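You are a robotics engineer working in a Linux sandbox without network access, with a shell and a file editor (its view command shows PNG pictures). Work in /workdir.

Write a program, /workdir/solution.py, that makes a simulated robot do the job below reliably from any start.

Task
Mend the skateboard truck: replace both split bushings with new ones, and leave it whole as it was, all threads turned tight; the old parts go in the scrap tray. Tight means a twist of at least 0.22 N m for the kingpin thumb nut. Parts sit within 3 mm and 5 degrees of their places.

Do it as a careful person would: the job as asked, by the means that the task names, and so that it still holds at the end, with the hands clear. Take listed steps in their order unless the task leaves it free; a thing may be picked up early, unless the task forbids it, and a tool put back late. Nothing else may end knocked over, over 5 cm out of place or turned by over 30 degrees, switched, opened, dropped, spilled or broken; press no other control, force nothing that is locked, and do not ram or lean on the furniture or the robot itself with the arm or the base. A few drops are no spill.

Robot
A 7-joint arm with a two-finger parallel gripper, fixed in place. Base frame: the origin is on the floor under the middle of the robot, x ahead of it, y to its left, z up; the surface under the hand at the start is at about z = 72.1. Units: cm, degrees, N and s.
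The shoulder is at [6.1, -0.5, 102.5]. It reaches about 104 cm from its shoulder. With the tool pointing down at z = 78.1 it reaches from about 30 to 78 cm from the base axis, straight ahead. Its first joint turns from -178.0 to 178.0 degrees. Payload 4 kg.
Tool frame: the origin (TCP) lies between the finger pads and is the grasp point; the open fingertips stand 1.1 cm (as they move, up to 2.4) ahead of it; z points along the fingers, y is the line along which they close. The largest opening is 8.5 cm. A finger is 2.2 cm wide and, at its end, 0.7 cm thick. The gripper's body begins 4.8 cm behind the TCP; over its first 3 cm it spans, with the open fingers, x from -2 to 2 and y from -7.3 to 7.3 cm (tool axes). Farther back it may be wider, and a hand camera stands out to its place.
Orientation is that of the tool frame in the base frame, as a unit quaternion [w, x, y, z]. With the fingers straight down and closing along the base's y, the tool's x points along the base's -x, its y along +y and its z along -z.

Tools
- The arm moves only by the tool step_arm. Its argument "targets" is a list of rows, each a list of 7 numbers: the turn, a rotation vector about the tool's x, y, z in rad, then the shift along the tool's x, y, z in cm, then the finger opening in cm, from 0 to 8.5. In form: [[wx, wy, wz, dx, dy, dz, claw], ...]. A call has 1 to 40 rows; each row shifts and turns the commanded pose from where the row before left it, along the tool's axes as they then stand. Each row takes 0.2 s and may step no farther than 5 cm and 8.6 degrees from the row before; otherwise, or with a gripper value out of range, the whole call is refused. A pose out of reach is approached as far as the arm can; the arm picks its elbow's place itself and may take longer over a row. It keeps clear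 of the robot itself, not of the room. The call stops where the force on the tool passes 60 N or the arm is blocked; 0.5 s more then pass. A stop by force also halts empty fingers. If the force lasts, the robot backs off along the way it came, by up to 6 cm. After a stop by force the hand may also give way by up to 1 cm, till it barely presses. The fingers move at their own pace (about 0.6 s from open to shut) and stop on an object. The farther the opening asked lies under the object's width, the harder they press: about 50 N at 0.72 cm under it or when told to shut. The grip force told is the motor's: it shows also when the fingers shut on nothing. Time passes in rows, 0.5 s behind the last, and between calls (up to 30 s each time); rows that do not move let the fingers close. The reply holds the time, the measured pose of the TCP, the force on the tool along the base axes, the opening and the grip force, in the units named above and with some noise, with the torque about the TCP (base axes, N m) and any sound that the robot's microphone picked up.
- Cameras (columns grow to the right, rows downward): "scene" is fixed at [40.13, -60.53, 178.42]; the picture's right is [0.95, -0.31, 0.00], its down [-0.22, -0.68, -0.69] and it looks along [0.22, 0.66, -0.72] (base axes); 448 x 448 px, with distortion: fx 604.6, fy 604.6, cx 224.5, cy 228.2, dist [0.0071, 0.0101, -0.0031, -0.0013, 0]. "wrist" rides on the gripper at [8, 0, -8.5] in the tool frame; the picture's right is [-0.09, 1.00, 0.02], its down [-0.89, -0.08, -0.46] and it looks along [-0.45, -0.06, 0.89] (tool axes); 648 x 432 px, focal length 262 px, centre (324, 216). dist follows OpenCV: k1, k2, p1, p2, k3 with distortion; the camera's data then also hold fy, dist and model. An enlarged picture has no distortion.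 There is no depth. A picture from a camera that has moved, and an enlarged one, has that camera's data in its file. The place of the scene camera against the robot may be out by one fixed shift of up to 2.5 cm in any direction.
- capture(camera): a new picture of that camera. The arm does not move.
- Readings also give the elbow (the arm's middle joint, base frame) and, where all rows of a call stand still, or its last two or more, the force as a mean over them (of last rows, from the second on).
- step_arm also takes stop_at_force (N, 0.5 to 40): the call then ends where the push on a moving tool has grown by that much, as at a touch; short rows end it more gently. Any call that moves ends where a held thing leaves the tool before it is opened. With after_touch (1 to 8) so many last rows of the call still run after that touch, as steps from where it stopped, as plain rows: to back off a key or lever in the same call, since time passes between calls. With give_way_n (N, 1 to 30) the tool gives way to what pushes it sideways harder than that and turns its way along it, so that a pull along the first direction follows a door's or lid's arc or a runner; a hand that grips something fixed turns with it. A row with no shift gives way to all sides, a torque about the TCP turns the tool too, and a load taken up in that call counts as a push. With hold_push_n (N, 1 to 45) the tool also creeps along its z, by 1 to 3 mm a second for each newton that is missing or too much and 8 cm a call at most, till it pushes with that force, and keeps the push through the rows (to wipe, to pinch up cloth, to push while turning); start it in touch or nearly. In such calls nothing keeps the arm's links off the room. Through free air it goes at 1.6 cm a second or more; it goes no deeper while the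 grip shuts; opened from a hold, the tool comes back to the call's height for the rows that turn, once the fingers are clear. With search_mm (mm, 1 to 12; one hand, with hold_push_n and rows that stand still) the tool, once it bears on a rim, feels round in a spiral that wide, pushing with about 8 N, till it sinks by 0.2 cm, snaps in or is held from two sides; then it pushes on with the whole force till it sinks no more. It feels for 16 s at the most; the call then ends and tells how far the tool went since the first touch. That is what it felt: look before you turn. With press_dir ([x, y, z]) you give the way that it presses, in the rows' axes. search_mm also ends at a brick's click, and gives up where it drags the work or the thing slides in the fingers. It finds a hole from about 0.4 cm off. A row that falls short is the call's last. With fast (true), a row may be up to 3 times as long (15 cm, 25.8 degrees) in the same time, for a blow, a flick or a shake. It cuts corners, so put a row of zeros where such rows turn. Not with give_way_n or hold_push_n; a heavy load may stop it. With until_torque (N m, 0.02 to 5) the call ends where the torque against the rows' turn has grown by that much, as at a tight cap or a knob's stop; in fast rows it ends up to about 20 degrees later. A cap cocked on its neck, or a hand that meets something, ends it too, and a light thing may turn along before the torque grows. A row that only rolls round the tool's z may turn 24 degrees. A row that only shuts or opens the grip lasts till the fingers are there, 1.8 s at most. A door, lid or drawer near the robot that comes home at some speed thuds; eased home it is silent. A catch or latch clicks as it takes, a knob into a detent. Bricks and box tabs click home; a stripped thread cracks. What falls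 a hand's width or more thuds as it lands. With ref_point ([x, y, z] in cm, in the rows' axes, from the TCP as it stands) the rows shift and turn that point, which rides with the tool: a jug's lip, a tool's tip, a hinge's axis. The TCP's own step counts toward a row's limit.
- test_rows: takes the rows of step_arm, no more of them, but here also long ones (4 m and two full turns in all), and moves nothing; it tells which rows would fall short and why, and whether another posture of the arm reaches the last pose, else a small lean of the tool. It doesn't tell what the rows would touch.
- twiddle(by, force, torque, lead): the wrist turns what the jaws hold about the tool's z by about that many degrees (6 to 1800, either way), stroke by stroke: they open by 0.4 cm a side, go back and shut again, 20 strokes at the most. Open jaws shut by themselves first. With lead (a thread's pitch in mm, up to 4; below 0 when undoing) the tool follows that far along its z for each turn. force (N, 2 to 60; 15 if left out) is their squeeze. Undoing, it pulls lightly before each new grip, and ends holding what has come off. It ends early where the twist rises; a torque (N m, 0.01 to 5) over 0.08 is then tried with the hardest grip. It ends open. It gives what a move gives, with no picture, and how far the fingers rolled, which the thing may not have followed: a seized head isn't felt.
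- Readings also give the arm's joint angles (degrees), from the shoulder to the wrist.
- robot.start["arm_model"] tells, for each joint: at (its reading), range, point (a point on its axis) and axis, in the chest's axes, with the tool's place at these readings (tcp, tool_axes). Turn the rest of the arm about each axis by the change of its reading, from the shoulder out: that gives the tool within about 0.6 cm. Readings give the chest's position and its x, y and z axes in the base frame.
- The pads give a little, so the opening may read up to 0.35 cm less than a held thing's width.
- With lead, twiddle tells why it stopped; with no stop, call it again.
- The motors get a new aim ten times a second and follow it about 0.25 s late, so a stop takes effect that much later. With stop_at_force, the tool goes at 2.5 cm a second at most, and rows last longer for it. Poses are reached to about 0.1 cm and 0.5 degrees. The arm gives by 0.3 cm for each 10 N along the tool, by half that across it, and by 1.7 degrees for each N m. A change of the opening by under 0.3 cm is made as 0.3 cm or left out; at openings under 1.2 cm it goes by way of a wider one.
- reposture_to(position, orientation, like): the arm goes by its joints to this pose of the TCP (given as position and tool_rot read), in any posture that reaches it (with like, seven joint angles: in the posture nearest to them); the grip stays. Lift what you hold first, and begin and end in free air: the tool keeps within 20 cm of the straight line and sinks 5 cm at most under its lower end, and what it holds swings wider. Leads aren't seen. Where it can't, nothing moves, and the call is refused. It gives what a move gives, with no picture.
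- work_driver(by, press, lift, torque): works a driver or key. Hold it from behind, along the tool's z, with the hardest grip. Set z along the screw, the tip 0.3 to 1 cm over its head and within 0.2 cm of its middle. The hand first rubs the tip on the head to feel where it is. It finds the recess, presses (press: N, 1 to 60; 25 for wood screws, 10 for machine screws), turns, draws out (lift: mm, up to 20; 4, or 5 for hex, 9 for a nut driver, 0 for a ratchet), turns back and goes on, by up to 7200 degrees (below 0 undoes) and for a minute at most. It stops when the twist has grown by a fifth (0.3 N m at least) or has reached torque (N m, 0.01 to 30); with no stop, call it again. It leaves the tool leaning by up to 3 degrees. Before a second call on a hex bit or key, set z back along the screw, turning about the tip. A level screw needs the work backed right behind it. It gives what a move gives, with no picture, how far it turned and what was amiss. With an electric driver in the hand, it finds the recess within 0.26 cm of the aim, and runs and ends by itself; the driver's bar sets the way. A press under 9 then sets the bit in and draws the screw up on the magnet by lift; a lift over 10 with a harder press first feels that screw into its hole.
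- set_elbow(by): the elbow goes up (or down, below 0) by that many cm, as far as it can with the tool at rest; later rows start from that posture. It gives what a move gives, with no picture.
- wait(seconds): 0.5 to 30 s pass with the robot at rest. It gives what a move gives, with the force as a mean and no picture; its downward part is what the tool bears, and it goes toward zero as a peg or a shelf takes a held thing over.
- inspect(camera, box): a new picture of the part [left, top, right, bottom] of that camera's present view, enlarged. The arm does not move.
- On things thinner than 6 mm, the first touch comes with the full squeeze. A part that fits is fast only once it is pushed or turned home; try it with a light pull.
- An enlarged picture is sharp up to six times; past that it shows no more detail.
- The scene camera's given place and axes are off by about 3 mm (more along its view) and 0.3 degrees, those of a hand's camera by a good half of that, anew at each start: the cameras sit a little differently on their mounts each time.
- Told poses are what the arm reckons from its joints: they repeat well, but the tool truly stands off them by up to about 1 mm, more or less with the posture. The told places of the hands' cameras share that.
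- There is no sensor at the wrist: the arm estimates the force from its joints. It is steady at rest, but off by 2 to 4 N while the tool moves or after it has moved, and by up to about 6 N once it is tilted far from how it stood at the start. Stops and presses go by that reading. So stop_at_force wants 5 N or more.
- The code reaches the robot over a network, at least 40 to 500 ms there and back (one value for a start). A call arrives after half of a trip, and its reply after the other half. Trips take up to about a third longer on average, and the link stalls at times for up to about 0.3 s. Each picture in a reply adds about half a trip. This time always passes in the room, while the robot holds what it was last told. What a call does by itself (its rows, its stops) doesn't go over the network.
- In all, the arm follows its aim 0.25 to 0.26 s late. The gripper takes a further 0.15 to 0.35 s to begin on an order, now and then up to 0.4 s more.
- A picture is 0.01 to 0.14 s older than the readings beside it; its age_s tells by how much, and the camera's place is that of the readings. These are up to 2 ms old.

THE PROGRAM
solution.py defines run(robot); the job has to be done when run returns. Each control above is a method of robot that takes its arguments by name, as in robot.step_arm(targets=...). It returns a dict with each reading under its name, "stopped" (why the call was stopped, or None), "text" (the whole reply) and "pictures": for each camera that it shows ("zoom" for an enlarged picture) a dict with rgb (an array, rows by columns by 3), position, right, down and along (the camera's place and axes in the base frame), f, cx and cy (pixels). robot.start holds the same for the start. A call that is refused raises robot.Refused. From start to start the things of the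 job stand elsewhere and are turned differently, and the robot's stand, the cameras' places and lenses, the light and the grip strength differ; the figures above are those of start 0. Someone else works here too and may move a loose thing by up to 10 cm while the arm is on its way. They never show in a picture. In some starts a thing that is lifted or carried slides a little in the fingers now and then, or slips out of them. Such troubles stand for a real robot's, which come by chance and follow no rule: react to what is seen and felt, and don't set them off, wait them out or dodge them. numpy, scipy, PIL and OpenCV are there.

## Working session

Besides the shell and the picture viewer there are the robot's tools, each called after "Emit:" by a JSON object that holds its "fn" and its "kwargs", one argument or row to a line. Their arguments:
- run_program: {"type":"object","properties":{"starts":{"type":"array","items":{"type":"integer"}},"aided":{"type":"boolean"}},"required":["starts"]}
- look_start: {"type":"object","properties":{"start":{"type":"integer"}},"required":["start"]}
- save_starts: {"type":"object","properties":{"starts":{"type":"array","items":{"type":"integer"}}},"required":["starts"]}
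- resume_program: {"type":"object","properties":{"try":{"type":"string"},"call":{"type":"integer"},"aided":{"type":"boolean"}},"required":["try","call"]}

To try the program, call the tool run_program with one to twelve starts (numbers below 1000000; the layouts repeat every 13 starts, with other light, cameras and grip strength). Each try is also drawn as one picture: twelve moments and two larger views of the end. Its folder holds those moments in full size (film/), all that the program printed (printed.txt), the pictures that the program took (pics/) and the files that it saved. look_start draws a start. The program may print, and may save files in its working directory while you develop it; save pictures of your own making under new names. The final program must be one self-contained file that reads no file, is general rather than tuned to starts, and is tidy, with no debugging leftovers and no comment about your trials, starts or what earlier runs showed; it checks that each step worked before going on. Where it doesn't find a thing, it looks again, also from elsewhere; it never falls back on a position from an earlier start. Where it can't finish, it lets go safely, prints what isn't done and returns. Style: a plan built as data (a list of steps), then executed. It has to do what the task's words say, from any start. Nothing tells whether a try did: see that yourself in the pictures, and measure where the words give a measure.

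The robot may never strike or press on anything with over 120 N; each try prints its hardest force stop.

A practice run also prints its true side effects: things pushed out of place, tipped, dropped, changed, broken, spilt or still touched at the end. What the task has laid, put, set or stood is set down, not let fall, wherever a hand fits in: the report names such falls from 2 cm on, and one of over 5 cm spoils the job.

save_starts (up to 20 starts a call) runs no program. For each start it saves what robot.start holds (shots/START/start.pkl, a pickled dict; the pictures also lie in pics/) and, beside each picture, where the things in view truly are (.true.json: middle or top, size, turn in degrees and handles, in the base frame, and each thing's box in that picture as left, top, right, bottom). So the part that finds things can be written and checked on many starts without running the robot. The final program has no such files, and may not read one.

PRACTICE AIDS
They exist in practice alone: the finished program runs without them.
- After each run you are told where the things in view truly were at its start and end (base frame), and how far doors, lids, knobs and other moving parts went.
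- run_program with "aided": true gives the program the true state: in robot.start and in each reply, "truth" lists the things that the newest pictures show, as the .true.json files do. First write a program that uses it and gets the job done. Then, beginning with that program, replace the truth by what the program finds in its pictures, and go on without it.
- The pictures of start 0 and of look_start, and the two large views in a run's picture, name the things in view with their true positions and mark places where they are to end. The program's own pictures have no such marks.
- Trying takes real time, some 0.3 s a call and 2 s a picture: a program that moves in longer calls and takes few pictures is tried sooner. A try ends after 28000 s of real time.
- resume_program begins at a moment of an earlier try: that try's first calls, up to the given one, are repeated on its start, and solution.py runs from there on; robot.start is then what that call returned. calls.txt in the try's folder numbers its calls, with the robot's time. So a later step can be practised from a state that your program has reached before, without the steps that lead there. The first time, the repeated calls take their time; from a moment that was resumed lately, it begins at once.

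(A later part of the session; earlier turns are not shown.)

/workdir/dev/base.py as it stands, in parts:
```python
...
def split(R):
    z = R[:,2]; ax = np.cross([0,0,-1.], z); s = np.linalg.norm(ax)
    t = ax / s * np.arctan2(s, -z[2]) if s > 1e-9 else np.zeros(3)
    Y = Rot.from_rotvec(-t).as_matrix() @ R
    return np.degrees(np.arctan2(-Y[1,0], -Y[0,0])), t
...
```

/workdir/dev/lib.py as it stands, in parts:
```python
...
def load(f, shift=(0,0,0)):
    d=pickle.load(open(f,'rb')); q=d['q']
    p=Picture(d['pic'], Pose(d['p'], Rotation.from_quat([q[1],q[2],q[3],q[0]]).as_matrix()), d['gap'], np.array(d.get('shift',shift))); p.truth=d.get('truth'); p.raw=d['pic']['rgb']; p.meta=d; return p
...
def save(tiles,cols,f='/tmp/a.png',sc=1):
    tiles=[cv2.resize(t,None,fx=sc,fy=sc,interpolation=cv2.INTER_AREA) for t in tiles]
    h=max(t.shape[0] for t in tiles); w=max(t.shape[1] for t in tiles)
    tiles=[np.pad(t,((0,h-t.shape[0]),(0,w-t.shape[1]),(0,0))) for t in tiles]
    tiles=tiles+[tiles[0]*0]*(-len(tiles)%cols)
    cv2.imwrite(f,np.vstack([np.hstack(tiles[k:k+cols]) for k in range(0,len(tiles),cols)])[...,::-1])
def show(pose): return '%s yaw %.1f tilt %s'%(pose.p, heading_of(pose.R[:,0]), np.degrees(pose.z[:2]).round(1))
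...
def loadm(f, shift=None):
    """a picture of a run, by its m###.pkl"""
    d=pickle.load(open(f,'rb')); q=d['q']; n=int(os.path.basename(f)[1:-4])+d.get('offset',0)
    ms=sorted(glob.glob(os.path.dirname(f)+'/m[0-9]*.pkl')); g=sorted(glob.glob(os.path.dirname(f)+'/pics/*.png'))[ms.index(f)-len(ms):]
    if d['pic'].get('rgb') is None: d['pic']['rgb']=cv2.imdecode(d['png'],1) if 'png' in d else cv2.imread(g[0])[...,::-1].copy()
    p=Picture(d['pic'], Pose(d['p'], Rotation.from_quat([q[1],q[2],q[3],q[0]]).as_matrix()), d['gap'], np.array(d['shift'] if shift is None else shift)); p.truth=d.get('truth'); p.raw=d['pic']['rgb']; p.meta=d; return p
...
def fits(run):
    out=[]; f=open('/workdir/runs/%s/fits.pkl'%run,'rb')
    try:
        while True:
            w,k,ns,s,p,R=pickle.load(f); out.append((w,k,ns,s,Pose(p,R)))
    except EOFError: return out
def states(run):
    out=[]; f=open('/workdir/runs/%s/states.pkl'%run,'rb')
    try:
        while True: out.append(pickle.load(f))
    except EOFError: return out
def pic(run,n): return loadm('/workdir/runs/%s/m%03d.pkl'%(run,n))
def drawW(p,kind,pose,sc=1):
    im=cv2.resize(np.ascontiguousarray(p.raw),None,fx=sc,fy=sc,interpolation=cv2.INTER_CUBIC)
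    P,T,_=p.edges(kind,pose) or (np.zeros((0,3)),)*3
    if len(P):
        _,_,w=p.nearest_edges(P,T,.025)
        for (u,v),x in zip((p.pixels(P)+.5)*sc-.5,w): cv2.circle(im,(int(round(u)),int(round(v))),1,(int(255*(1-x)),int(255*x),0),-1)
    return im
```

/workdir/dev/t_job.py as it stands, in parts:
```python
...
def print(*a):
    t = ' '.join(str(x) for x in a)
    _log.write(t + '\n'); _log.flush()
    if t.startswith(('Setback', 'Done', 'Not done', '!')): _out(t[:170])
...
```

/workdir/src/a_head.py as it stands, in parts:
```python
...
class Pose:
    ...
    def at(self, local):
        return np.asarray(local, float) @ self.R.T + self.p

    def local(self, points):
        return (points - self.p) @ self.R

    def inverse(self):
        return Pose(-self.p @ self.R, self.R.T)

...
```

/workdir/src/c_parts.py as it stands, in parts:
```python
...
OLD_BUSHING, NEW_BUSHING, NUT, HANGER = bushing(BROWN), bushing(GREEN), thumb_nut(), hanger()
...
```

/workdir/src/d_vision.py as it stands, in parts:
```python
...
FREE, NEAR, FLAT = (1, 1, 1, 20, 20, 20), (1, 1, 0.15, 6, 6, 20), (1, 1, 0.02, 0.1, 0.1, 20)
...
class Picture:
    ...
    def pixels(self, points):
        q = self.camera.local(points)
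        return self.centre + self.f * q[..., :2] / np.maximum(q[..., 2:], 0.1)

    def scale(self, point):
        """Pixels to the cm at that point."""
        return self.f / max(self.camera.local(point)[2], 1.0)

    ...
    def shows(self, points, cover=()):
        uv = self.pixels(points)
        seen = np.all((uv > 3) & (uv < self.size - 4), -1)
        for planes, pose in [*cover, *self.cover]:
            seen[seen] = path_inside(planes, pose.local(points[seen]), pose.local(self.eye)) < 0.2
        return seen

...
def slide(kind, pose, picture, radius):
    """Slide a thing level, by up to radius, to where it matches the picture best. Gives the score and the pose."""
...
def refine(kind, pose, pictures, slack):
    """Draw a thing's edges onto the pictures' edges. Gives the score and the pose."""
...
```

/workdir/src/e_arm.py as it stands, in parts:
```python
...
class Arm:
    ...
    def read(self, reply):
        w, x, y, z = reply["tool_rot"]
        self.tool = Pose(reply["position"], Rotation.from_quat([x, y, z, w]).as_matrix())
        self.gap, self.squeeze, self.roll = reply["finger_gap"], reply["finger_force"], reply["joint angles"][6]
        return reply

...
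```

Emit:
{"fn": "run_program", "kwargs": {
  "starts": [0,4,8,14,15,16,18,19,20,22,23,25],
  "aided": true
}}

```text
start 0: the program ran to its end; ended at 1060 s after 273 calls; force stops 0; side effects: none; picture: runs/022_start0/film.png
truly, at the start (base frame, cm): barrel bushing middle [58.9, 24.2, 73.2], turned 16.0 degrees; wheeled truck hanger middle [73.2, 5.1, 82.7], turned -91.0 degrees; barrel bushing middle [57.0, 19.6, 73.2], turned -124.0 degrees; kingpin thumb nut middle [73.1, 2.9, 84.7], turned -91.0 degrees; split bushing middle [73.1, 2.9, 83.1], turned -91.0 degrees; scrap tray inside top [80.8, 26.8, 72.5], turned -75.0 degrees; spares tray middle [58.2, 20.1, 72.7], turned -93.0 degrees
truly, at the end (base frame, cm): wheeled truck hanger middle [73.2, 5.1, 82.7], turned -91.0 degrees; barrel bushing middle [73.2, 2.9, 83.1], turned 128.0 degrees; kingpin thumb nut middle [73.1, 2.9, 84.7], turned 180.0 degrees; split bushing middle [79.4, 25.8, 73.2], turned 21.0 degrees; split bushing middle [82.8, 27.4, 73.2], turned 21.0 degrees; scrap tray inside top [81.0, 26.5, 72.5], turned -75.0 degrees; spares tray middle [58.2, 20.1, 72.7], turned -93.0 degrees; scrap tray middle [81.0, 26.5, 73.6], turned -75.0 degrees
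! DROP fit the new lower bushing 0.10 [-12.61  17.94  -4.28]
Setback (fit the new lower bushing): forced
! DROP fit the hanger 0.24 [-13.67  -0.41   3.32]
Setback (fit the hanger): forced
! DROP set the thumb nut on the thread 0.16 [-15.65 -18.03  -4.19]
Setback (set the thumb nut on the thread): forced
Done: both bushings are replaced, the nut is tight and the old ones lie in the scrap tray.

start 4: the program crashed; ended at 773 s after 362 calls; force stops 0; side effects: none; picture: runs/022_start4/film.png
truly, at the start (base frame, cm): barrel bushing middle [69.2, -6.9, 73.1], turned 162.0 degrees; wheeled truck hanger middle [61.0, -30.7, 82.6], turned -134.0 degrees; barrel bushing middle [68.0, -11.7, 73.1], turned -3.0 degrees; kingpin thumb nut middle [59.5, -32.3, 84.9], turned 117.0 degrees; split bushing middle [59.5, -32.3, 83.0], turned -134.0 degrees; scrap tray inside top [80.9, -20.9, 72.4], turned -114.0 degrees
truly, at the end (base frame, cm): barrel bushing middle [69.2, -6.9, 73.1], turned 162.0 degrees; wheeled truck hanger middle [61.0, -30.7, 82.6], turned -134.0 degrees; barrel bushing middle [68.0, -11.7, 73.1], turned -3.0 degrees; kingpin thumb nut middle [29.2, -34.8, 73.0], turned 121.0 degrees; split bushing middle [63.1, -31.8, 84.3], turned -29.0 degrees; scrap tray inside top [80.9, -20.9, 72.4], turned -114.0 degrees; spares tray middle [70.5, -10.0, 72.6], turned -98.0 degrees; scrap tray middle [80.9, -20.9, 73.5], turned -114.0 degrees
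! DROP scrap the upper split bushing 0.05 [1.02 2.97 7.25]
Setback (scrap the upper split bushing): forced
Setback (scrap the upper split bushing): it is nowhere to be seen
! LOST
lost

start 8: the program crashed; ended at 846 s after 299 calls; force stops 0; side effects: none; picture: runs/022_start8/film.png
truly, at the start (base frame, cm): barrel bushing middle [61.9, 40.0, 73.9], turned -86.0 degrees; wheeled truck hanger middle [65.7, 7.9, 83.4], turned -92.0 degrees; barrel bushing middle [58.8, 34.4, 73.9], turned -119.0 degrees; kingpin thumb nut middle [65.6, 5.7, 85.4], turned 38.0 degrees; split bushing middle [65.6, 5.7, 83.7], turned -92.0 degrees; scrap tray inside top [72.7, 30.9, 73.2], turned -93.0 degrees
truly, at the end (base frame, cm): wheeled truck hanger middle [65.7, 7.8, 83.4], turned -91.0 degrees; split bushing middle [72.5, 28.3, 73.9], turned 55.0 degrees; split bushing middle [72.7, 31.9, 73.9], turned 55.0 degrees; scrap tray inside top [72.8, 31.0, 73.2], turned -93.0 degrees; spares tray middle [58.8, 39.1, 73.4], turned -115.0 degrees; scrap tray middle [72.8, 31.0, 74.3], turned -93.0 degrees
! DROP fit the new lower bushing 0.28 [-4.82 18.42 -1.25]
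Setback (fit the new lower bushing): forced
! DROP fit the new upper bushing 0.99 [-0.14 -0.02  7.49]
Setback (fit the new upper bushing): forced
Setback (fit the new upper bushing): it is nowhere to be seen
! LOST
lost

start 14: the program ran to its end; ended at 1070 s after 295 calls; force stops 0; side effects: none; picture: runs/022_start14/film.png
truly, at the start (base frame, cm): barrel bushing middle [24.2, 61.7, 72.6], turned 2.0 degrees; wheeled truck hanger middle [50.7, 43.5, 82.1], turned -52.0 degrees; barrel bushing middle [24.3, 55.4, 72.6], turned 55.0 degrees; kingpin thumb nut middle [52.0, 41.8, 84.4], turned -150.0 degrees; split bushing middle [52.0, 41.8, 82.5], turned -52.0 degrees; scrap tray inside top [37.2, 68.3, 71.9], turned -38.0 degrees; spares tray middle [25.2, 58.2, 72.1], turned -66.0 degrees
truly, at the end (base frame, cm): barrel bushing middle [52.0, 41.9, 82.5], turned -89.0 degrees; wheeled truck hanger middle [50.7, 43.6, 82.1], turned -52.0 degrees; kingpin thumb nut middle [52.0, 41.8, 84.1], turned 103.0 degrees; split bushing middle [37.3, 66.9, 72.6], turned 68.0 degrees; split bushing middle [35.7, 71.3, 72.6], turned 64.0 degrees; scrap tray inside top [37.2, 68.3, 71.9], turned -38.0 degrees; spares tray middle [25.2, 58.2, 72.1], turned -66.0 degrees
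! DROP scrap the upper split bushing 1.00 [ 5.86 30.89 -2.14]
Setback (scrap the upper split bushing): forced
Setback (scrap the lower split bushing): stopped in row 11: the held thing left the tool; the commanded pose is now the measured one
! DROP fit the new lower bushing 0.54 [-5.29 10.92 -0.14]
Setback (fit the new lower bushing): forced
! DROP fit the new upper bushing 0.09 [-8.24 28.07 -4.71]
Setback (fit the new upper bushing): forced
Done: both bushings are replaced, the nut is tight and the old ones lie in the scrap tray.

start 15: the program ran to its end; ended at 840 s after 366 calls; force stops 0; side effects: split upper was dropped, not set down; picture: runs/022_start15/film.png
truly, at the start (base frame, cm): barrel bushing middle [54.7, 20.1, 72.6], turned -16.0 degrees; wheeled truck hanger middle [71.5, -0.4, 82.1], turned -92.0 degrees; barrel bushing middle [60.3, 12.1, 72.6], turned 99.0 degrees; kingpin thumb nut middle [71.4, -2.6, 84.1], turned -92.0 degrees; split bushing middle [71.4, -2.6, 80.4], turned -92.0 degrees; split bushing middle [71.4, -2.6, 82.4], turned -92.0 degrees; scrap tray inside top [77.9, 25.5, 71.9], turned -101.0 degrees
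truly, at the end (base frame, cm): barrel bushing middle [54.7, 20.1, 72.6], turned -16.0 degrees; wheeled truck hanger middle [71.5, -0.4, 82.1], turned -92.0 degrees; barrel bushing middle [60.3, 12.1, 72.6], turned 99.0 degrees; kingpin thumb nut middle [50.6, -24.7, 72.4], turned -98.0 degrees; split bushing middle [71.4, -2.6, 80.4], turned -92.0 degrees; split bushing middle [67.7, 14.2, 72.6], turned -128.0 degrees; scrap tray inside top [77.9, 25.5, 71.9], turned -101.0 degrees; spares tray middle [58.4, 17.0, 72.1], turned -46.0 degrees; scrap tray middle [77.9, 25.5, 73.0], turned -101.0 degrees; truck leaflet middle [96.9, 3.9, 84.7], turned -92.0 degrees
! DROP scrap the upper split bushing 0.06 [0.77 2.8  7.24]
Setback (scrap the upper split bushing): forced
Setback (scrap the upper split bushing): the hand cannot get at it
Setback (scrap the upper split bushing): the hand cannot get at it
Setback (scrap the upper split bushing): the hand cannot get at it
Setback (scrap the upper split bushing): it is nowhere to be seen
Setback (scrap the upper split bushing): the hand cannot get at it
Setback (scrap the upper split bushing): the hand cannot get at it
Setback (scrap the upper split bushing): the hand cannot get at it
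Not done: scrap the upper split bushing; lift off the hanger and lay it aside; scrap the lower split bushing; fit the new lower bushing; fit the hanger; fit the new upper

start 16: the program crashed; ended at 788 s after 331 calls; force stops 0; side effects: split upper was dropped, not set down; picture: runs/022_start16/film.png
truly, at the start (base frame, cm): barrel bushing middle [59.5, 25.8, 73.2], turned -173.0 degrees; wheeled truck hanger middle [69.3, 1.1, 82.7], turned -92.0 degrees; barrel bushing middle [55.0, 21.2, 73.2], turned -12.0 degrees; kingpin thumb nut middle [69.2, -1.1, 84.9], turned 168.0 degrees; split bushing middle [69.2, -1.1, 81.1], turned -92.0 degrees; split bushing middle [69.2, -1.1, 83.1], turned -92.0 degrees; scrap tray inside top [82.8, 25.9, 72.5], turned -89.0 degrees
truly, at the end (base frame, cm): barrel bushing middle [59.5, 25.8, 73.2], turned -173.0 degrees; wheeled truck hanger middle [69.3, 1.1, 82.7], turned -92.0 degrees; barrel bushing middle [55.0, 21.2, 73.2], turned -12.0 degrees; kingpin thumb nut middle [48.5, -23.5, 73.1], turned 164.0 degrees; split bushing middle [69.2, -1.1, 81.1], turned -92.0 degrees; split bushing middle [86.7, 20.7, 73.7], turned -143.0 degrees; scrap tray inside top [82.8, 25.9, 72.5], turned -89.0 degrees; spares tray middle [59.0, 24.0, 72.7], turned -137.0 degrees
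! DROP scrap the upper split bushing 0.73 [12.09 23.6   7.37]
Setback (scrap the upper split bushing): forced
Setback (scrap the upper split bushing): it is nowhere to be seen
! LOST
lost

start 18: the program ran to its end; ended at 2004 s after 493 calls; force stops 0; side effects: none; picture: runs/022_start18/film.png
truly, at the start (base frame, cm): barrel bushing middle [55.1, 20.7, 73.2], turned -35.0 degrees; wheeled truck hanger middle [66.6, -2.3, 82.7], turned -97.0 degrees; barrel bushing middle [53.4, 12.0, 73.2], turned -82.0 degrees; kingpin thumb nut middle [66.4, -4.4, 84.7], turned -97.0 degrees; split bushing middle [66.4, -4.4, 81.0], turned -97.0 degrees; split bushing middle [66.4, -4.4, 83.0], turned -97.0 degrees; scrap tray inside top [75.4, 21.2, 72.5], turned -90.0 degrees
truly, at the end (base frame, cm): barrel bushing middle [66.4, -4.5, 81.0], turned -146.0 degrees; wheeled truck hanger middle [46.5, -5.3, 74.4], turned 174.0 degrees; barrel bushing middle [53.4, 12.0, 73.2], turned -82.0 degrees; kingpin thumb nut middle [43.9, -25.1, 73.0], turned -98.0 degrees; split bushing middle [77.4, 19.2, 73.2], turned 121.0 degrees; split bushing middle [74.8, 21.8, 73.2], turned 47.0 degrees; scrap tray inside top [75.4, 21.2, 72.5], turned -90.0 degrees; spares tray middle [54.7, 17.3, 72.7], turned -116.0 degrees; scrap tray middle [75.4, 21.2, 73.6], turned -90.0 degrees; truck leaflet middle [93.6, -8.7, 85.3], turned -105.0 degrees
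! DROP lift off the hanger and lay it aside 0.99 [-18.92  -2.93  -0.29]
Setback (lift off the hanger and lay it aside): forced
! DROP scrap the lower split bushing 0.17 [1.85 5.56 5.01]
Setback (scrap the lower split bushing): forced
! DROP fit the hanger 0.30 [-10.96   0.7    3.92]
Setback (fit the hanger): forced
Setback (fit the hanger): it does not lie still
Setback (fit the hanger): it does not lie still
Setback (fit the hanger): it does not lie still
Setback (fit the hanger): it does not lie still
Setback (fit the hanger): it does not lie still
Setback (fit the hanger): it does not lie still
Not done: fit the hanger; fit the new upper bushing; set the thumb nut on the thread; turn the thumb nut tight; check on the scrap tray; check that the upper split bushin

start 19: the program ran to its end; ended at 2288 s after 605 calls; force stops 0; side effects: none; picture: runs/022_start19/film.png
truly, at the start (base frame, cm): barrel bushing middle [30.9, 56.8, 72.2], turned -59.0 degrees; wheeled truck hanger middle [50.2, 50.7, 81.7], turned -46.0 degrees; barrel bushing middle [35.4, 54.2, 72.2], turned 65.0 degrees; kingpin thumb nut middle [51.7, 49.1, 83.7], turned -46.0 degrees; split bushing middle [51.7, 49.1, 82.0], turned -46.0 degrees; scrap tray inside top [39.7, 74.1, 71.5], turned -40.0 degrees; spares tray middle [33.6, 57.7, 71.7], turned -44.0 degrees
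truly, at the end (base frame, cm): barrel bushing middle [31.0, 56.9, 72.2], turned -59.0 degrees; wheeled truck hanger middle [31.2, 36.1, 73.5], turned -145.0 degrees; barrel bushing middle [51.7, 49.1, 80.0], turned 20.0 degrees; kingpin thumb nut middle [53.2, 18.5, 72.0], turned 134.0 degrees; split bushing middle [38.3, 73.4, 72.2], turned 67.0 degrees; split bushing middle [40.6, 76.2, 72.2], turned 67.0 degrees; scrap tray inside top [39.7, 74.3, 71.5], turned -40.0 degrees; spares tray middle [33.7, 57.8, 71.7], turned -44.0 degrees; scrap tray middle [39.7, 74.3, 72.6], turned -40.0 degrees
! DROP lift off the hanger and lay it aside 0.63 [-14.16   0.06   3.1 ]
Setback (lift off the hanger and lay it aside): forced
Setback (fit the hanger): it does not lie still
Setback (fit the hanger): it does not lie still
Setback (fit the hanger): it does not lie still
Setback (fit the hanger): it does not lie still
Setback (fit the hanger): it does not lie still
Setback (fit the hanger): it does not lie still
Setback (fit the hanger): it does not lie still
Setback (fit the hanger): it does not lie still
Not done: fit the hanger; fit the new upper bushing; set the thumb nut on the thread; turn the thumb nut tight; check on the scrap tray; check that the upper split bushin

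start 20: the program crashed; ended at 672 s after 272 calls; force stops 0; side effects: none; picture: runs/022_start20/film.png
truly, at the start (base frame, cm): barrel bushing middle [51.6, 25.1, 72.6], turned -38.0 degrees; wheeled truck hanger middle [64.0, -5.3, 82.1], turned -89.0 degrees; barrel bushing middle [53.1, 18.1, 72.6], turned 126.0 degrees; kingpin thumb nut middle [64.1, -7.5, 84.3], turned 51.0 degrees; split bushing middle [64.1, -7.5, 82.5], turned -89.0 degrees; scrap tray inside top [71.2, 16.5, 71.9], turned -94.0 degrees
truly, at the end (base frame, cm): barrel bushing middle [51.6, 25.1, 72.6], turned -38.0 degrees; wheeled truck hanger middle [64.0, -5.3, 82.1], turned -89.0 degrees; barrel bushing middle [53.1, 18.1, 72.6], turned 126.0 degrees; kingpin thumb nut middle [52.1, -23.1, 72.5], turned -39.0 degrees; split bushing middle [64.1, -7.5, 82.5], turned -89.0 degrees; scrap tray inside top [71.2, 16.5, 71.9], turned -94.0 degrees; scrap tray middle [71.2, 16.5, 73.0], turned -94.0 degrees; spares tray middle [53.6, 23.1, 72.1], turned -72.0 degrees; truck leaflet middle [89.6, -9.0, 84.8], turned -93.0 degrees
! DROP undo the thumb nut and lay it aside 0.59 [-12.91 -14.93  -0.84]
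Setback (undo the thumb nut and lay it aside): forced
Setback (undo the thumb nut and lay it aside): it is nowhere to be seen
! LOST
lost

start 22: the program ran to its end; ended at 2485 s after 667 calls; force stops 0; side effects: none; picture: runs/022_start22/film.png
truly, at the start (base frame, cm): barrel bushing middle [57.1, 43.9, 72.3], turned 72.0 degrees; wheeled truck hanger middle [71.8, 21.3, 81.8], turned -85.0 degrees; barrel bushing middle [59.1, 37.2, 72.3], turned 126.0 degrees; kingpin thumb nut middle [72.0, 19.2, 83.9], turned -85.0 degrees; split bushing middle [72.0, 19.2, 80.2], turned -85.0 degrees; split bushing middle [72.0, 19.2, 82.2], turned -85.0 degrees; scrap tray inside top [76.8, 51.0, 71.6], turned -99.0 degrees
truly, at the end (base frame, cm): barrel bushing middle [72.0, 19.1, 80.2], turned 17.0 degrees; wheeled truck hanger middle [44.1, 28.8, 73.7], turned 153.0 degrees; barrel bushing middle [65.7, 44.1, 72.3], turned 177.0 degrees; kingpin thumb nut middle [54.2, -5.6, 72.2], turned 96.0 degrees; split bushing middle [80.8, 50.2, 72.3], turned -110.0 degrees; split bushing middle [79.0, 53.1, 72.3], turned 38.0 degrees; scrap tray inside top [76.9, 51.1, 71.6], turned -99.0 degrees; spares tray middle [60.7, 43.2, 71.8], turned -28.0 degrees
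! DROP lift off the hanger and lay it aside 0.55 [-11.86   1.35   3.6 ]
Setback (lift off the hanger and lay it aside): forced
! DROP scrap the lower split bushing 0.94 [ 7.86 29.83 -1.75]
Setback (scrap the lower split bushing): forced
Setback (fit the hanger): it does not lie still
Setback (fit the hanger): it does not lie still
Setback (fit the hanger): it does not lie still
Setback (fit the hanger): it does not lie still
Setback (fit the hanger): it does not lie still
Setback (fit the hanger): it does not lie still
Setback (fit the hanger): it does not lie still
Setback (fit the hanger): it does not lie still
Not done: fit the hanger; fit the new upper bushing; set the thumb nut on the thread; turn the thumb nut tight; check on the scrap tray; check that the upper split bushin

start 23: the program crashed; ended at 1019 s after 402 calls; force stops 0; side effects: none; picture: runs/022_start23/film.png
truly, at the start (base frame, cm): barrel bushing middle [58.1, 33.8, 74.0], turned -15.0 degrees; wheeled truck hanger middle [71.9, 10.9, 83.5], turned -84.0 degrees; barrel bushing middle [54.4, 26.2, 74.0], turned -9.0 degrees; kingpin thumb nut middle [72.2, 8.7, 85.7], turned 100.0 degrees; split bushing middle [72.2, 8.7, 83.8], turned -84.0 degrees; scrap tray inside top [77.1, 34.0, 73.3], turned -68.0 degrees
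truly, at the end (base frame, cm): barrel bushing middle [58.1, 33.8, 74.0], turned -15.0 degrees; wheeled truck hanger middle [54.5, 3.7, 75.3], turned 7.0 degrees; barrel bushing middle [54.4, 26.2, 74.0], turned -9.0 degrees; kingpin thumb nut middle [54.8, -16.3, 73.8], turned -174.0 degrees; split bushing middle [78.0, 21.8, 74.0], turned -152.0 degrees; split bushing middle [78.5, 34.7, 74.0], turned 26.0 degrees; scrap tray inside top [77.2, 34.1, 73.3], turned -68.0 degrees; spares tray middle [57.6, 28.9, 73.5], turned -115.0 degrees
! DROP undo the thumb nut and lay it aside 0.26 [-8.02 -9.14  0.13]
Setback (undo the thumb nut and lay it aside): forced
Setback (undo the thumb nut and lay it aside): stopped in row 3: the held thing left the tool; the commanded pose is now the measured one
! DROP scrap the lower split bushing 0.69 [ 4.65 19.26 -1.28]
Setback (scrap the lower split bushing): forced
Setback (scrap the lower split bushing): it is nowhere to be seen
! LOST
lost

start 25: the program crashed; ended at 907 s after 366 calls; force stops 0; side effects: split upper was dropped, not set down; picture: runs/022_start25/film.png
truly, at the start (base frame, cm): barrel bushing middle [26.3, 57.1, 72.8], turned 117.0 degrees; wheeled truck hanger middle [50.1, 50.9, 82.3], turned -50.0 degrees; barrel bushing middle [31.9, 53.3, 72.8], turned 86.0 degrees; kingpin thumb nut middle [51.6, 49.3, 84.3], turned -50.0 degrees; split bushing middle [51.6, 49.3, 82.6], turned -50.0 degrees; scrap tray inside top [41.3, 74.3, 72.1], turned -53.0 degrees
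truly, at the end (base frame, cm): barrel bushing middle [26.3, 57.1, 72.8], turned 117.0 degrees; wheeled truck hanger middle [50.1, 50.9, 82.3], turned -50.0 degrees; barrel bushing middle [31.9, 53.3, 72.8], turned 86.0 degrees; kingpin thumb nut middle [51.1, 18.8, 72.6], turned 131.0 degrees; scrap tray inside top [41.3, 74.3, 72.1], turned -53.0 degrees; truck leaflet middle [61.4, 80.6, 84.9], turned -44.0 degrees; scrap tray middle [41.3, 74.3, 73.2], turned -53.0 degrees; spares tray middle [29.9, 56.8, 72.3], turned -39.0 degrees
! DROP scrap the upper split bushing 0.00 [1.11 2.76 7.14]
Setback (scrap the upper split bushing): forced
Setback (scrap the upper split bushing): it is nowhere to be seen
! LOST
lost
```

```bash
cd /workdir && for s in 18 19 22; do echo "=== $s"; grep -B32 -m1 "does not lie still" runs/022_start$s/log.txt | grep -E "M |f12" | sed -E "s/  +/ /g" | cut -c1-200; done; cat dev/v.py; ls runs/022_start4/film
```

```text
=== 18
 M sightings HANGER [201, 199] 0.54 [47.31 -5.46 74.98] yaw 84.0 z [ 38.7 -4.2 -42.1] | truck [-18.81 -3.18 -5.38] yaw 90.6 z [ 38.9 0.3 -42.1] | err [ 0.81 -0.16 0.58] y174.0 t137
 M glimpse HANGER [204] 0.30 [45.63 -7.85 75.01] yaw -174.5 z [ -3.8 37.9 -42.8] | truck [-20.2 -5.74 -5.35] yaw -167.9 z [ -8.1 37.2 -42.8] | err [-0.87 -2.55 0.61] y174.0 t137
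 M sightings HANGER [210, 208] 0.54 [47.31 -5.45 75.03] yaw 84.0 z [ 38.6 -4. -42.1] | truck [-18.81 -3.17 -5.33] yaw 90.6 z [ 38.9 0.4 -42.1] | err [ 0.81 -0.15 0.63] y174.0 t137
 M glimpse HANGER [213] 0.32 [46.07 -7.72 75.03] yaw -173.7 z [ -4.2 37.2 -43.3] | truck [-19.78 -5.56 -5.33] yaw -167.1 z [ -8.4 36.5 -43.3] | err [-0.43 -2.42 0.63] y174.0 t137
 M sightings HANGER [219, 217] 0.54 [47.31 -5.46 75.04] yaw 84.0 z [ 38.7 -4. -42.1] | truck [-18.81 -3.18 -5.32] yaw 90.6 z [ 38.9 0.5 -42.1] | err [ 0.81 -0.16 0.64] y174.0 t137
 M glimpse HANGER [222] 0.32 [45.54 -7.82 75.04] yaw -174.5 z [ -4.6 37.7 -42.9] | truck [-20.29 -5.72 -5.32] yaw -168.0 z [ -8.9 36.9 -42.9] | err [-0.96 -2.52 0.64] y174.0 t137
 M sightings HANGER [228, 226] 0.52 [47.3 -5.45 75.02] yaw 84.1 z [ 38.7 -4. -42. ] | truck [-18.82 -3.16 -5.34] yaw 90.7 z [ 39. 0.4 -42. ] | err [ 0.8 -0.15 0.62] y174.0 t137
 M glimpse HANGER [231] 0.29 [45.59 -7.89 75.02] yaw -174.5 z [ -4.5 37.8 -42.8] | truck [-20.24 -5.79 -5.34] yaw -167.9 z [ -8.8 37. -42.8] | err [-0.91 -2.59 0.62] y174.0 t137
 M sightings HANGER [237, 235] 0.56 [47.3 -5.44 75.02] yaw 84.0 z [ 38.6 -4.1 -42.1] | truck [-18.82 -3.16 -5.33] yaw 90.6 z [ 38.8 0.3 -42.1] | err [ 0.8 -0.14 0.62] y174.0 t137
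=== 19
 M sightings HANGER [152, 150] 0.64 [31.99 36.59 73.91] yaw 124.7 z [ 26.4 18.2 -47.5] | truck [-22.93 4.64 -5.38] yaw 80.9 z [ 31.7 -5.2 -47.5] | err [0.79 0.49 0.41] y-145.0 t146
 M glimpse SPARES_TRAY [154] 0.77 [33.66 57.8 71.05] yaw 136.5 z [-0. -0. 57.3] | truck [-7.03 18.78 -8.23] yaw 92.7 z [-0. -0. 57.3] | err [-0.04 -0. -0.65] y-44.0 t0
 M glimpse HANGER [157] 0.38 [32.77 35.54 73.96] yaw -134.5 z [-23.8 23.8 -46.4] | truck [-23.1 3.34 -5.33] yaw -178.3 z [ -0.7 33.6 -46.4] | err [ 1.57 -0.56 0.46] y-145.0 t146
 M sightings HANGER [163, 161] 0.64 [31.98 36.6 73.9 ] yaw 124.7 z [ 26.4 18.3 -47.5] | truck [-22.93 4.66 -5.39] yaw 80.9 z [ 31.7 -5.1 -47.5] | err [0.78 0.5 0.4 ] y-145.0 t146
 M glimpse SPARES_TRAY [165] 0.75 [33.64 57.8 71.05] yaw 136.5 z [-0. -0. 57.3] | truck [-7.04 18.8 -8.24] yaw 92.7 z [-0. -0. 57.3] | err [-0.06 0. -0.65] y-44.0 t0
 M glimpse HANGER [168] 0.36 [32.88 35.57 73.9 ] yaw -133.1 z [-24.1 23.7 -46.3] | truck [-22.99 3.29 -5.39] yaw -176.9 z [ -1. 33.8 -46.3] | err [ 1.68 -0.53 0.4 ] y-145.0 t146
 M sightings HANGER [174, 172] 0.63 [31.99 36.61 73.93] yaw 124.7 z [ 26.3 18.2 -47.5] | truck [-22.91 4.65 -5.36] yaw 80.8 z [ 31.6 -5.1 -47.5] | err [0.79 0.51 0.43] y-145.0 t146
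 M glimpse SPARES_TRAY [176] 0.76 [33.68 57.8 71.05] yaw 136.5 z [-0. -0. 57.3] | truck [-7.02 18.77 -8.24] yaw 92.7 z [-0. 0. 57.3] | err [-0.02 0. -0.65] y-44.0 t0
 M glimpse HANGER [179] 0.36 [32.81 35.54 73.95] yaw -134.5 z [-23.8 23.7 -46.4] | truck [-23.06 3.32 -5.34] yaw -178.4 z [ -0.7 33.6 -46.4] | err [ 1.61 -0.56 0.45] y-145.0 t146
 M sightings HANGER [185, 183] 0.62 [32. 36.61 73.94] yaw 124.7 z [ 26.4 18.3 -47.5] | truck [-22.91 4.65 -5.35] yaw 80.9 z [ 31.7 -5.1 -47.5] | err [0.8 0.51 0.44] y-145.0 t146
 M glimpse SPARES_TRAY [187] 0.76 [33.61 57.79 71.05] yaw 136.5 z [-0. -0. 57.3] | truck [-7.07 18.81 -8.24] yaw 92.7 z [-0. 0. 57.3] | err [-0.09 -0.01 -0.65] y-44.0 t0
=== 22
 M sightings HANGER [182, 180] 0.55 [45.01 28.44 74.16] yaw 63.5 z [ 28.9 -14.3 -47.4] | truck [-26.02 11.73 -5.33] yaw 58.2 z [ 27.4 -17. -47.4] | err [ 0.91 -0.36 0.46] y153.0 t146
 M glimpse SPARES_TRAY [184] 0.72 [60.73 43.24 71.25] yaw 152.0 z [-0. 0. 57.3] | truck [-8.98 25. -8.23] yaw 146.7 z [-0. 0. 57.3] | err [ 0.03 0.04 -0.55] y-28.0 t0
 M glimpse HANGER [187] 0.27 [44.41 28.21 74.21] yaw 39.8 z [ 20.9 -25.4 -46.9] | truck [-26.64 11.56 -5.28] yaw 34.5 z [ 18.5 -27.3 -46.9] | err [ 0.31 -0.59 0.51] y153.0 t146
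 M sightings HANGER [193, 191] 0.52 [45.01 28.41 74.17] yaw 63.6 z [ 29.2 -14.4 -47.1] | truck [-26.02 11.7 -5.32] yaw 58.2 z [ 27.7 -17.1 -47.1] | err [ 0.91 -0.39 0.47] y153.0 t146
 M glimpse SPARES_TRAY [195] 0.71 [60.75 43.24 71.25] yaw -28.0 z [ 0. -0. 57.3] | truck [-8.96 25. -8.23] yaw -33.4 z [ 0. -0. 57.3] | err [ 0.05 0.04 -0.55] y-28.0 t0
 M glimpse HANGER [198] 0.28 [43.99 28.56 74.2 ] yaw 33.8 z [ 16.6 -25.2 -48.7] | truck [-27.02 11.95 -5.29] yaw 28.5 z [ 14.2 -26.7 -48.7] | err [-0.11 -0.24 0.5 ] y153.0 t146
 M sightings HANGER [204, 202] 0.53 [45.02 28.42 74.16] yaw 63.5 z [ 28.9 -14.4 -47.3] | truck [-26.01 11.71 -5.33] yaw 58.2 z [ 27.5 -17. -47.3] | err [ 0.92 -0.38 0.46] y153.0 t146
 M glimpse SPARES_TRAY [206] 0.72 [60.74 43.26 71.25] yaw -28.0 z [ 0. -0. 57.3] | truck [-8.98 25.02 -8.23] yaw -33.3 z [ 0. -0. 57.3] | err [ 0.04 0.06 -0.55] y-28.0 t0
 M glimpse HANGER [209] 0.25 [43.79 28.28 74.14] yaw 33.5 z [ 15.9 -23.9 -49.6] | truck [-27.25 11.68 -5.34] yaw 28.1 z [ 13.6 -25.2 -49.6] | err [-0.31 -0.52 0.44] y153.0 t146
 M sightings HANGER [215, 213] 0.56 [45.02 28.41 74.13] yaw 63.5 z [ 28.7 -14.2 -47.5] | truck [-26.01 11.7 -5.36] yaw 58.2 z [ 27.3 -16.9 -47.5] | err [ 0.92 -0.39 0.43] y153.0 t146
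 M glimpse SPARES_TRAY [217] 0.72 [60.71 43.23 71.25] yaw -28.0 z [ 0. -0. 57.3] | truck [-9.01 25. -8.23] yaw -33.4 z [ 0. -0. 57.3] | err [ 0.01 0.03 -0.55] y-28.0 t0
exec(open('/workdir/dev/lib.py').read())
fs=sys.argv[3:]
T=[]
for a in fs:
    r,n=a.split(':'); p=loadm('/workdir/runs/%s/m%03d.pkl'%(r,int(n))); im=np.ascontiguousarray(p.raw); im=cv2.resize(im,(648,432),interpolation=cv2.INTER_AREA); cv2.putText(im,a,(5,15),0,.5,(255,255,0),1); T.append(im)
save(T,int(sys.argv[1]),sc=float(sys.argv[2]))
00_0s.png
01_20s.png
02_54s.png
03_71s.png
04_97s.png
05_252s.png
06_316s.png
07_374s.png
08_469s.png
09_554s.png
10_690s.png
11_773s.png
```

```bash
cd /workdir && cat > dev/ends.py <<'E'
import sys,glob,cv2,numpy as np
tiles=[]
for r in sys.argv[2:]:
    f=sorted(glob.glob('/workdir/runs/%s/film/*.png'%r)); f=[x for x in f if 'scene' in x] or f
    im=cv2.imread(f[-1]); cv2.putText(im,r,(5,440),0,.6,(255,255,255),2); tiles.append(im)
c=int(sys.argv[1]); tiles+= [tiles[0]*0]*(-len(tiles)%c)
cv2.imwrite('/tmp/a.png',np.vstack([np.hstack(tiles[k:k+c]) for k in range(0,len(tiles),c)]))
E
cat > dev/where.py <<'E'
exec(open('/workdir/dev/lib.py').read())
def where(run,name):
    T=[s for s in states(run) if s[2]['truck']][-1][2]['truck']; T=Pose(*T); last=None
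    for f in sorted(glob.glob('/workdir/runs/%s/m[0-9]*.pkl'%run)):
        d=pickle.load(open(f,'rb'))
        t=sorted([(tuple(T.local(np.array(x['centre'])).round(1).tolist()),x['tilt']) for x in d['truth'] or [] if name in x['name'] and 'centre' in x and 'goal' not in x['name']])
        if t!=last: last=t; print(f[-7:-4],t,end='; ')
    print()
if __name__=='__main__':
    for a in sys.argv[1:]:
        r,n=a.split(':'); print(r,end=': '); where(r,n)
E
python3 dev/where.py 022_start4:split 022_start8:barrel 022_start15:split 022_start16:split 022_start20:thumb 022_start23:split 022_start25:split | awk '{print substr($0,1,14), substr($0, length($0)-420)}'
```

```text
022_start4: 00 0), 172)]; 089 [((0.0, 0.0, 0.7), 0), ((2.2, 2.9, 4.0), 172)]; 093 [((2.2, 2.9, 4.0), 172)]; 125 [((0.0, 0.0, 0.7), 0), ((2.2, 2.9, 4.0), 172)]; 153 [((2.2, 2.9, 4.0), 172)]; 181 [((0.0, 0.0, 0.7), 0), ((2.2, 2.9, 4.0), 172)]; 195 [((2.2, 2.9, 4.0), 172)]; 266 [((0.0, 0.0, 0.7), 0), ((2.2, 2.9, 4.0), 172)]; 294 [((2.2, 2.9, 4.0), 172)]; 322 [((0.0, 0.0, 0.7), 0), ((2.2, 2.9, 4.0), 172)]; 336 [((2.2, 2.9, 4.0), 172)]; 
022_start8: 00 .3, -7.1), 0)]; 141 [((-7.1, 17.6, -6.1), 90), ((-4.6, 34.3, -7.1), 0)]; 145 [((-16.9, -27.9, -5.0), 140), ((-4.6, 34.3, -7.1), 0)]; 151 []; 159 [((-17.0, -27.0, -6.5), 180), ((-4.6, 34.3, -7.1), 0)]; 161 [((-4.6, 34.3, -7.1), 0), ((0.0, 0.1, 7.1), 179)]; 168 [((-4.6, 34.3, -7.1), 0), ((0.0, 0.1, 0.7), 180)]; 195 [((-4.6, 34.3, -6.2), 0), ((0.0, 0.1, 0.7), 180)]; 200 [((-0.2, 2.7, 4.1), 172), ((0.0, 0.1, 0.7), 180)]; 
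022_start15: 0 022_start15: 004 [((-0.1, -0.1, 0.6), 0), ((-0.1, -0.1, 2.6), 0)]; 089 [((-0.1, -0.1, 0.6), 0), ((-0.1, -0.1, 5.8), 0)]; 094 [((-4.5, 16.6, -7.2), 90), ((-0.1, -0.1, 0.6), 0)]; 
022_start16: 0 022_start16: 004 [((-0.1, -0.0, 0.7), 0), ((-0.1, -0.0, 2.7), 0)]; 078 [((-0.1, -0.0, 0.7), 0), ((0.0, -0.0, 6.0), 0)]; 082 [((-0.1, -0.0, 0.7), 0), ((16.8, 22.3, -6.7), 90)]; 
022_start20: 0 022_start20: 004 [((0.0, 0.0, 4.5), 0)]; 052 [((0.0, 0.0, 4.8), 0)]; 056 [((0.0, 0.0, 5.1), 0)]; 061 [((0.0, 0.0, 6.3), 0)]; 066 [((-12.1, -15.4, -7.3), 180)]; 
022_start23: 0 ; 097 [((9.1, 25.1, -2.0), 15)]; 101 [((9.1, 25.1, -7.1), 0)]; 104 [((0.0, -0.1, 0.7), 0), ((9.1, 25.1, -7.1), 0)]; 112 [((9.1, 25.1, -7.1), 0)]; 121 [((0.0, -0.1, 0.7), 0), ((9.1, 25.1, -7.1), 0)]; 126 [((0.0, 0.0, 5.9), 0), ((9.1, 25.1, -7.1), 0)]; 131 [((7.2, 12.3, -7.1), 90), ((9.1, 25.1, -7.1), 0)]; 217 [((9.1, 25.1, -7.1), 0)]; 268 [((7.2, 12.3, -7.1), 90), ((9.1, 25.1, -7.1), 0)]; 352 [((9.1, 25.1, -7.1), 0)]; 
022_start25: 0 6), 0), ((16.3, -42.8, -7.2), 90)]; 169 [((16.3, -42.8, -7.2), 90)]; 183 [((0.0, 0.0, 0.6), 0), ((16.3, -42.8, -7.2), 90)]; 197 [((16.3, -42.8, -7.2), 90)]; 226 [((0.0, 0.0, 0.6), 0), ((16.3, -42.8, -7.2), 90)]; 230 [((16.3, -42.8, -7.2), 90)]; 284 [((0.0, 0.0, 0.6), 0), ((16.3, -42.8, -7.2), 90)]; 312 [((16.3, -42.8, -7.2), 90)]; 326 [((0.0, 0.0, 0.6), 0), ((16.3, -42.8, -7.2), 90)]; 340 [((16.3, -42.8, -7.2), 90)]; 
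```

```bash
cd /workdir && python3 - <<'E'
exec(open('/workdir/dev/lib.py').read())
T=[]
for run,n,m in (('022_start18',204,201),('022_start19',157,152),('022_start22',187,182)):
    F=[f for f in fits(run) if f[2][0]==m][0]
    p=pic(run,n); T.append(drawW(p,HANGER,F[4])); 
    print(run, refine(HANGER,F[4],[p],NEAR)[0], slide(HANGER,F[4],p,1.5)[0], show(F[4].inverse()@p.tool), np.degrees(p.tool.z))
    T.append(drawW(pic(run,m),HANGER,F[4]))
save(T,2,sc=.7)
E
```

```text
022_start18 0.0 0.0 [ 8.602  2.704 -3.556] yaw 90.2 tilt [  0.1 -53.1] [-24.267   2.526 -51.841]
022_start19 0.0 0.0 [ 8.654  2.663 -3.519] yaw 90.8 tilt [  0.1 -53.2] [-26.471 -18.269 -47.417]
022_start22 0.0 0.0 [ 8.584  2.665 -3.415] yaw 90.8 tilt [ -0.1 -53.2] [-28.721  14.261 -47.482]
```

View /tmp/a.png

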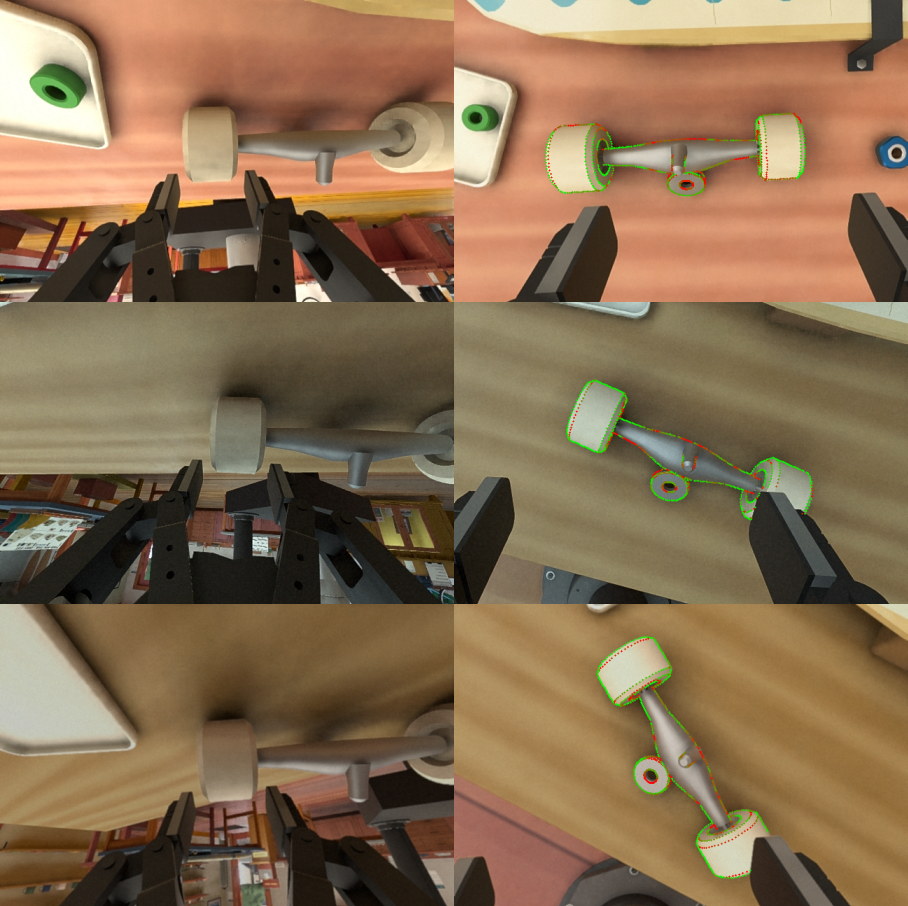

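```bash
cd /workdir && cat > dev/crop.py <<'E'
exec(open('/workdir/dev/lib.py').read())
def truck_of(run): return Pose(*[s for s in states(run) if s[2]['truck']][-1][2]['truck'])
def crops(run, local, n0, k=4, half=3.5, size=220, n1=10000):
    P=truck_of(run).at(local); out=[]
    for f in sorted(glob.glob('/workdir/runs/%s/m[0-9]*.pkl'%run)):
        if not n0<=int(f[-7:-4])<=n1: continue
        p=loadm(f)
        if not p.shows(P[None])[0]: continue
        uv=p.pixels(P); h=half*p.scale(P)
        M=np.array([[size/2/h,0,size/2-uv[0]*size/2/h],[0,size/2/h,size/2-uv[1]*size/2/h]])
        im=cv2.warpAffine(np.ascontiguousarray(p.raw),M,(size,size),flags=cv2.INTER_CUBIC); cv2.putText(im,'%s %s %.0f'%(run[9:],f[-7:-4],p.scale(P)),(3,14),0,.45,(255,255,0),1); out.append(im)
        if len(out)==k: break
    return out+[np.zeros((size,size,3),np.uint8)]*(k-len(out))
E
python3 - <<'E'
exec(open('/workdir/dev/crop.py').read())
T=[]
for a in (('022_start4',(2.2,2.9,4),89),('022_start15',(-4.5,16.6,-7.2),94),('022_start16',(16.8,22.3,-6.7),82),('022_start20',(-12.1,-15.4,-7.3),66),('022_start23',(7.2,12.3,-7.1),131)):
    T+=crops(*a,k=6,size=200)
save(T,6)
E
```

```text
(no output)
```

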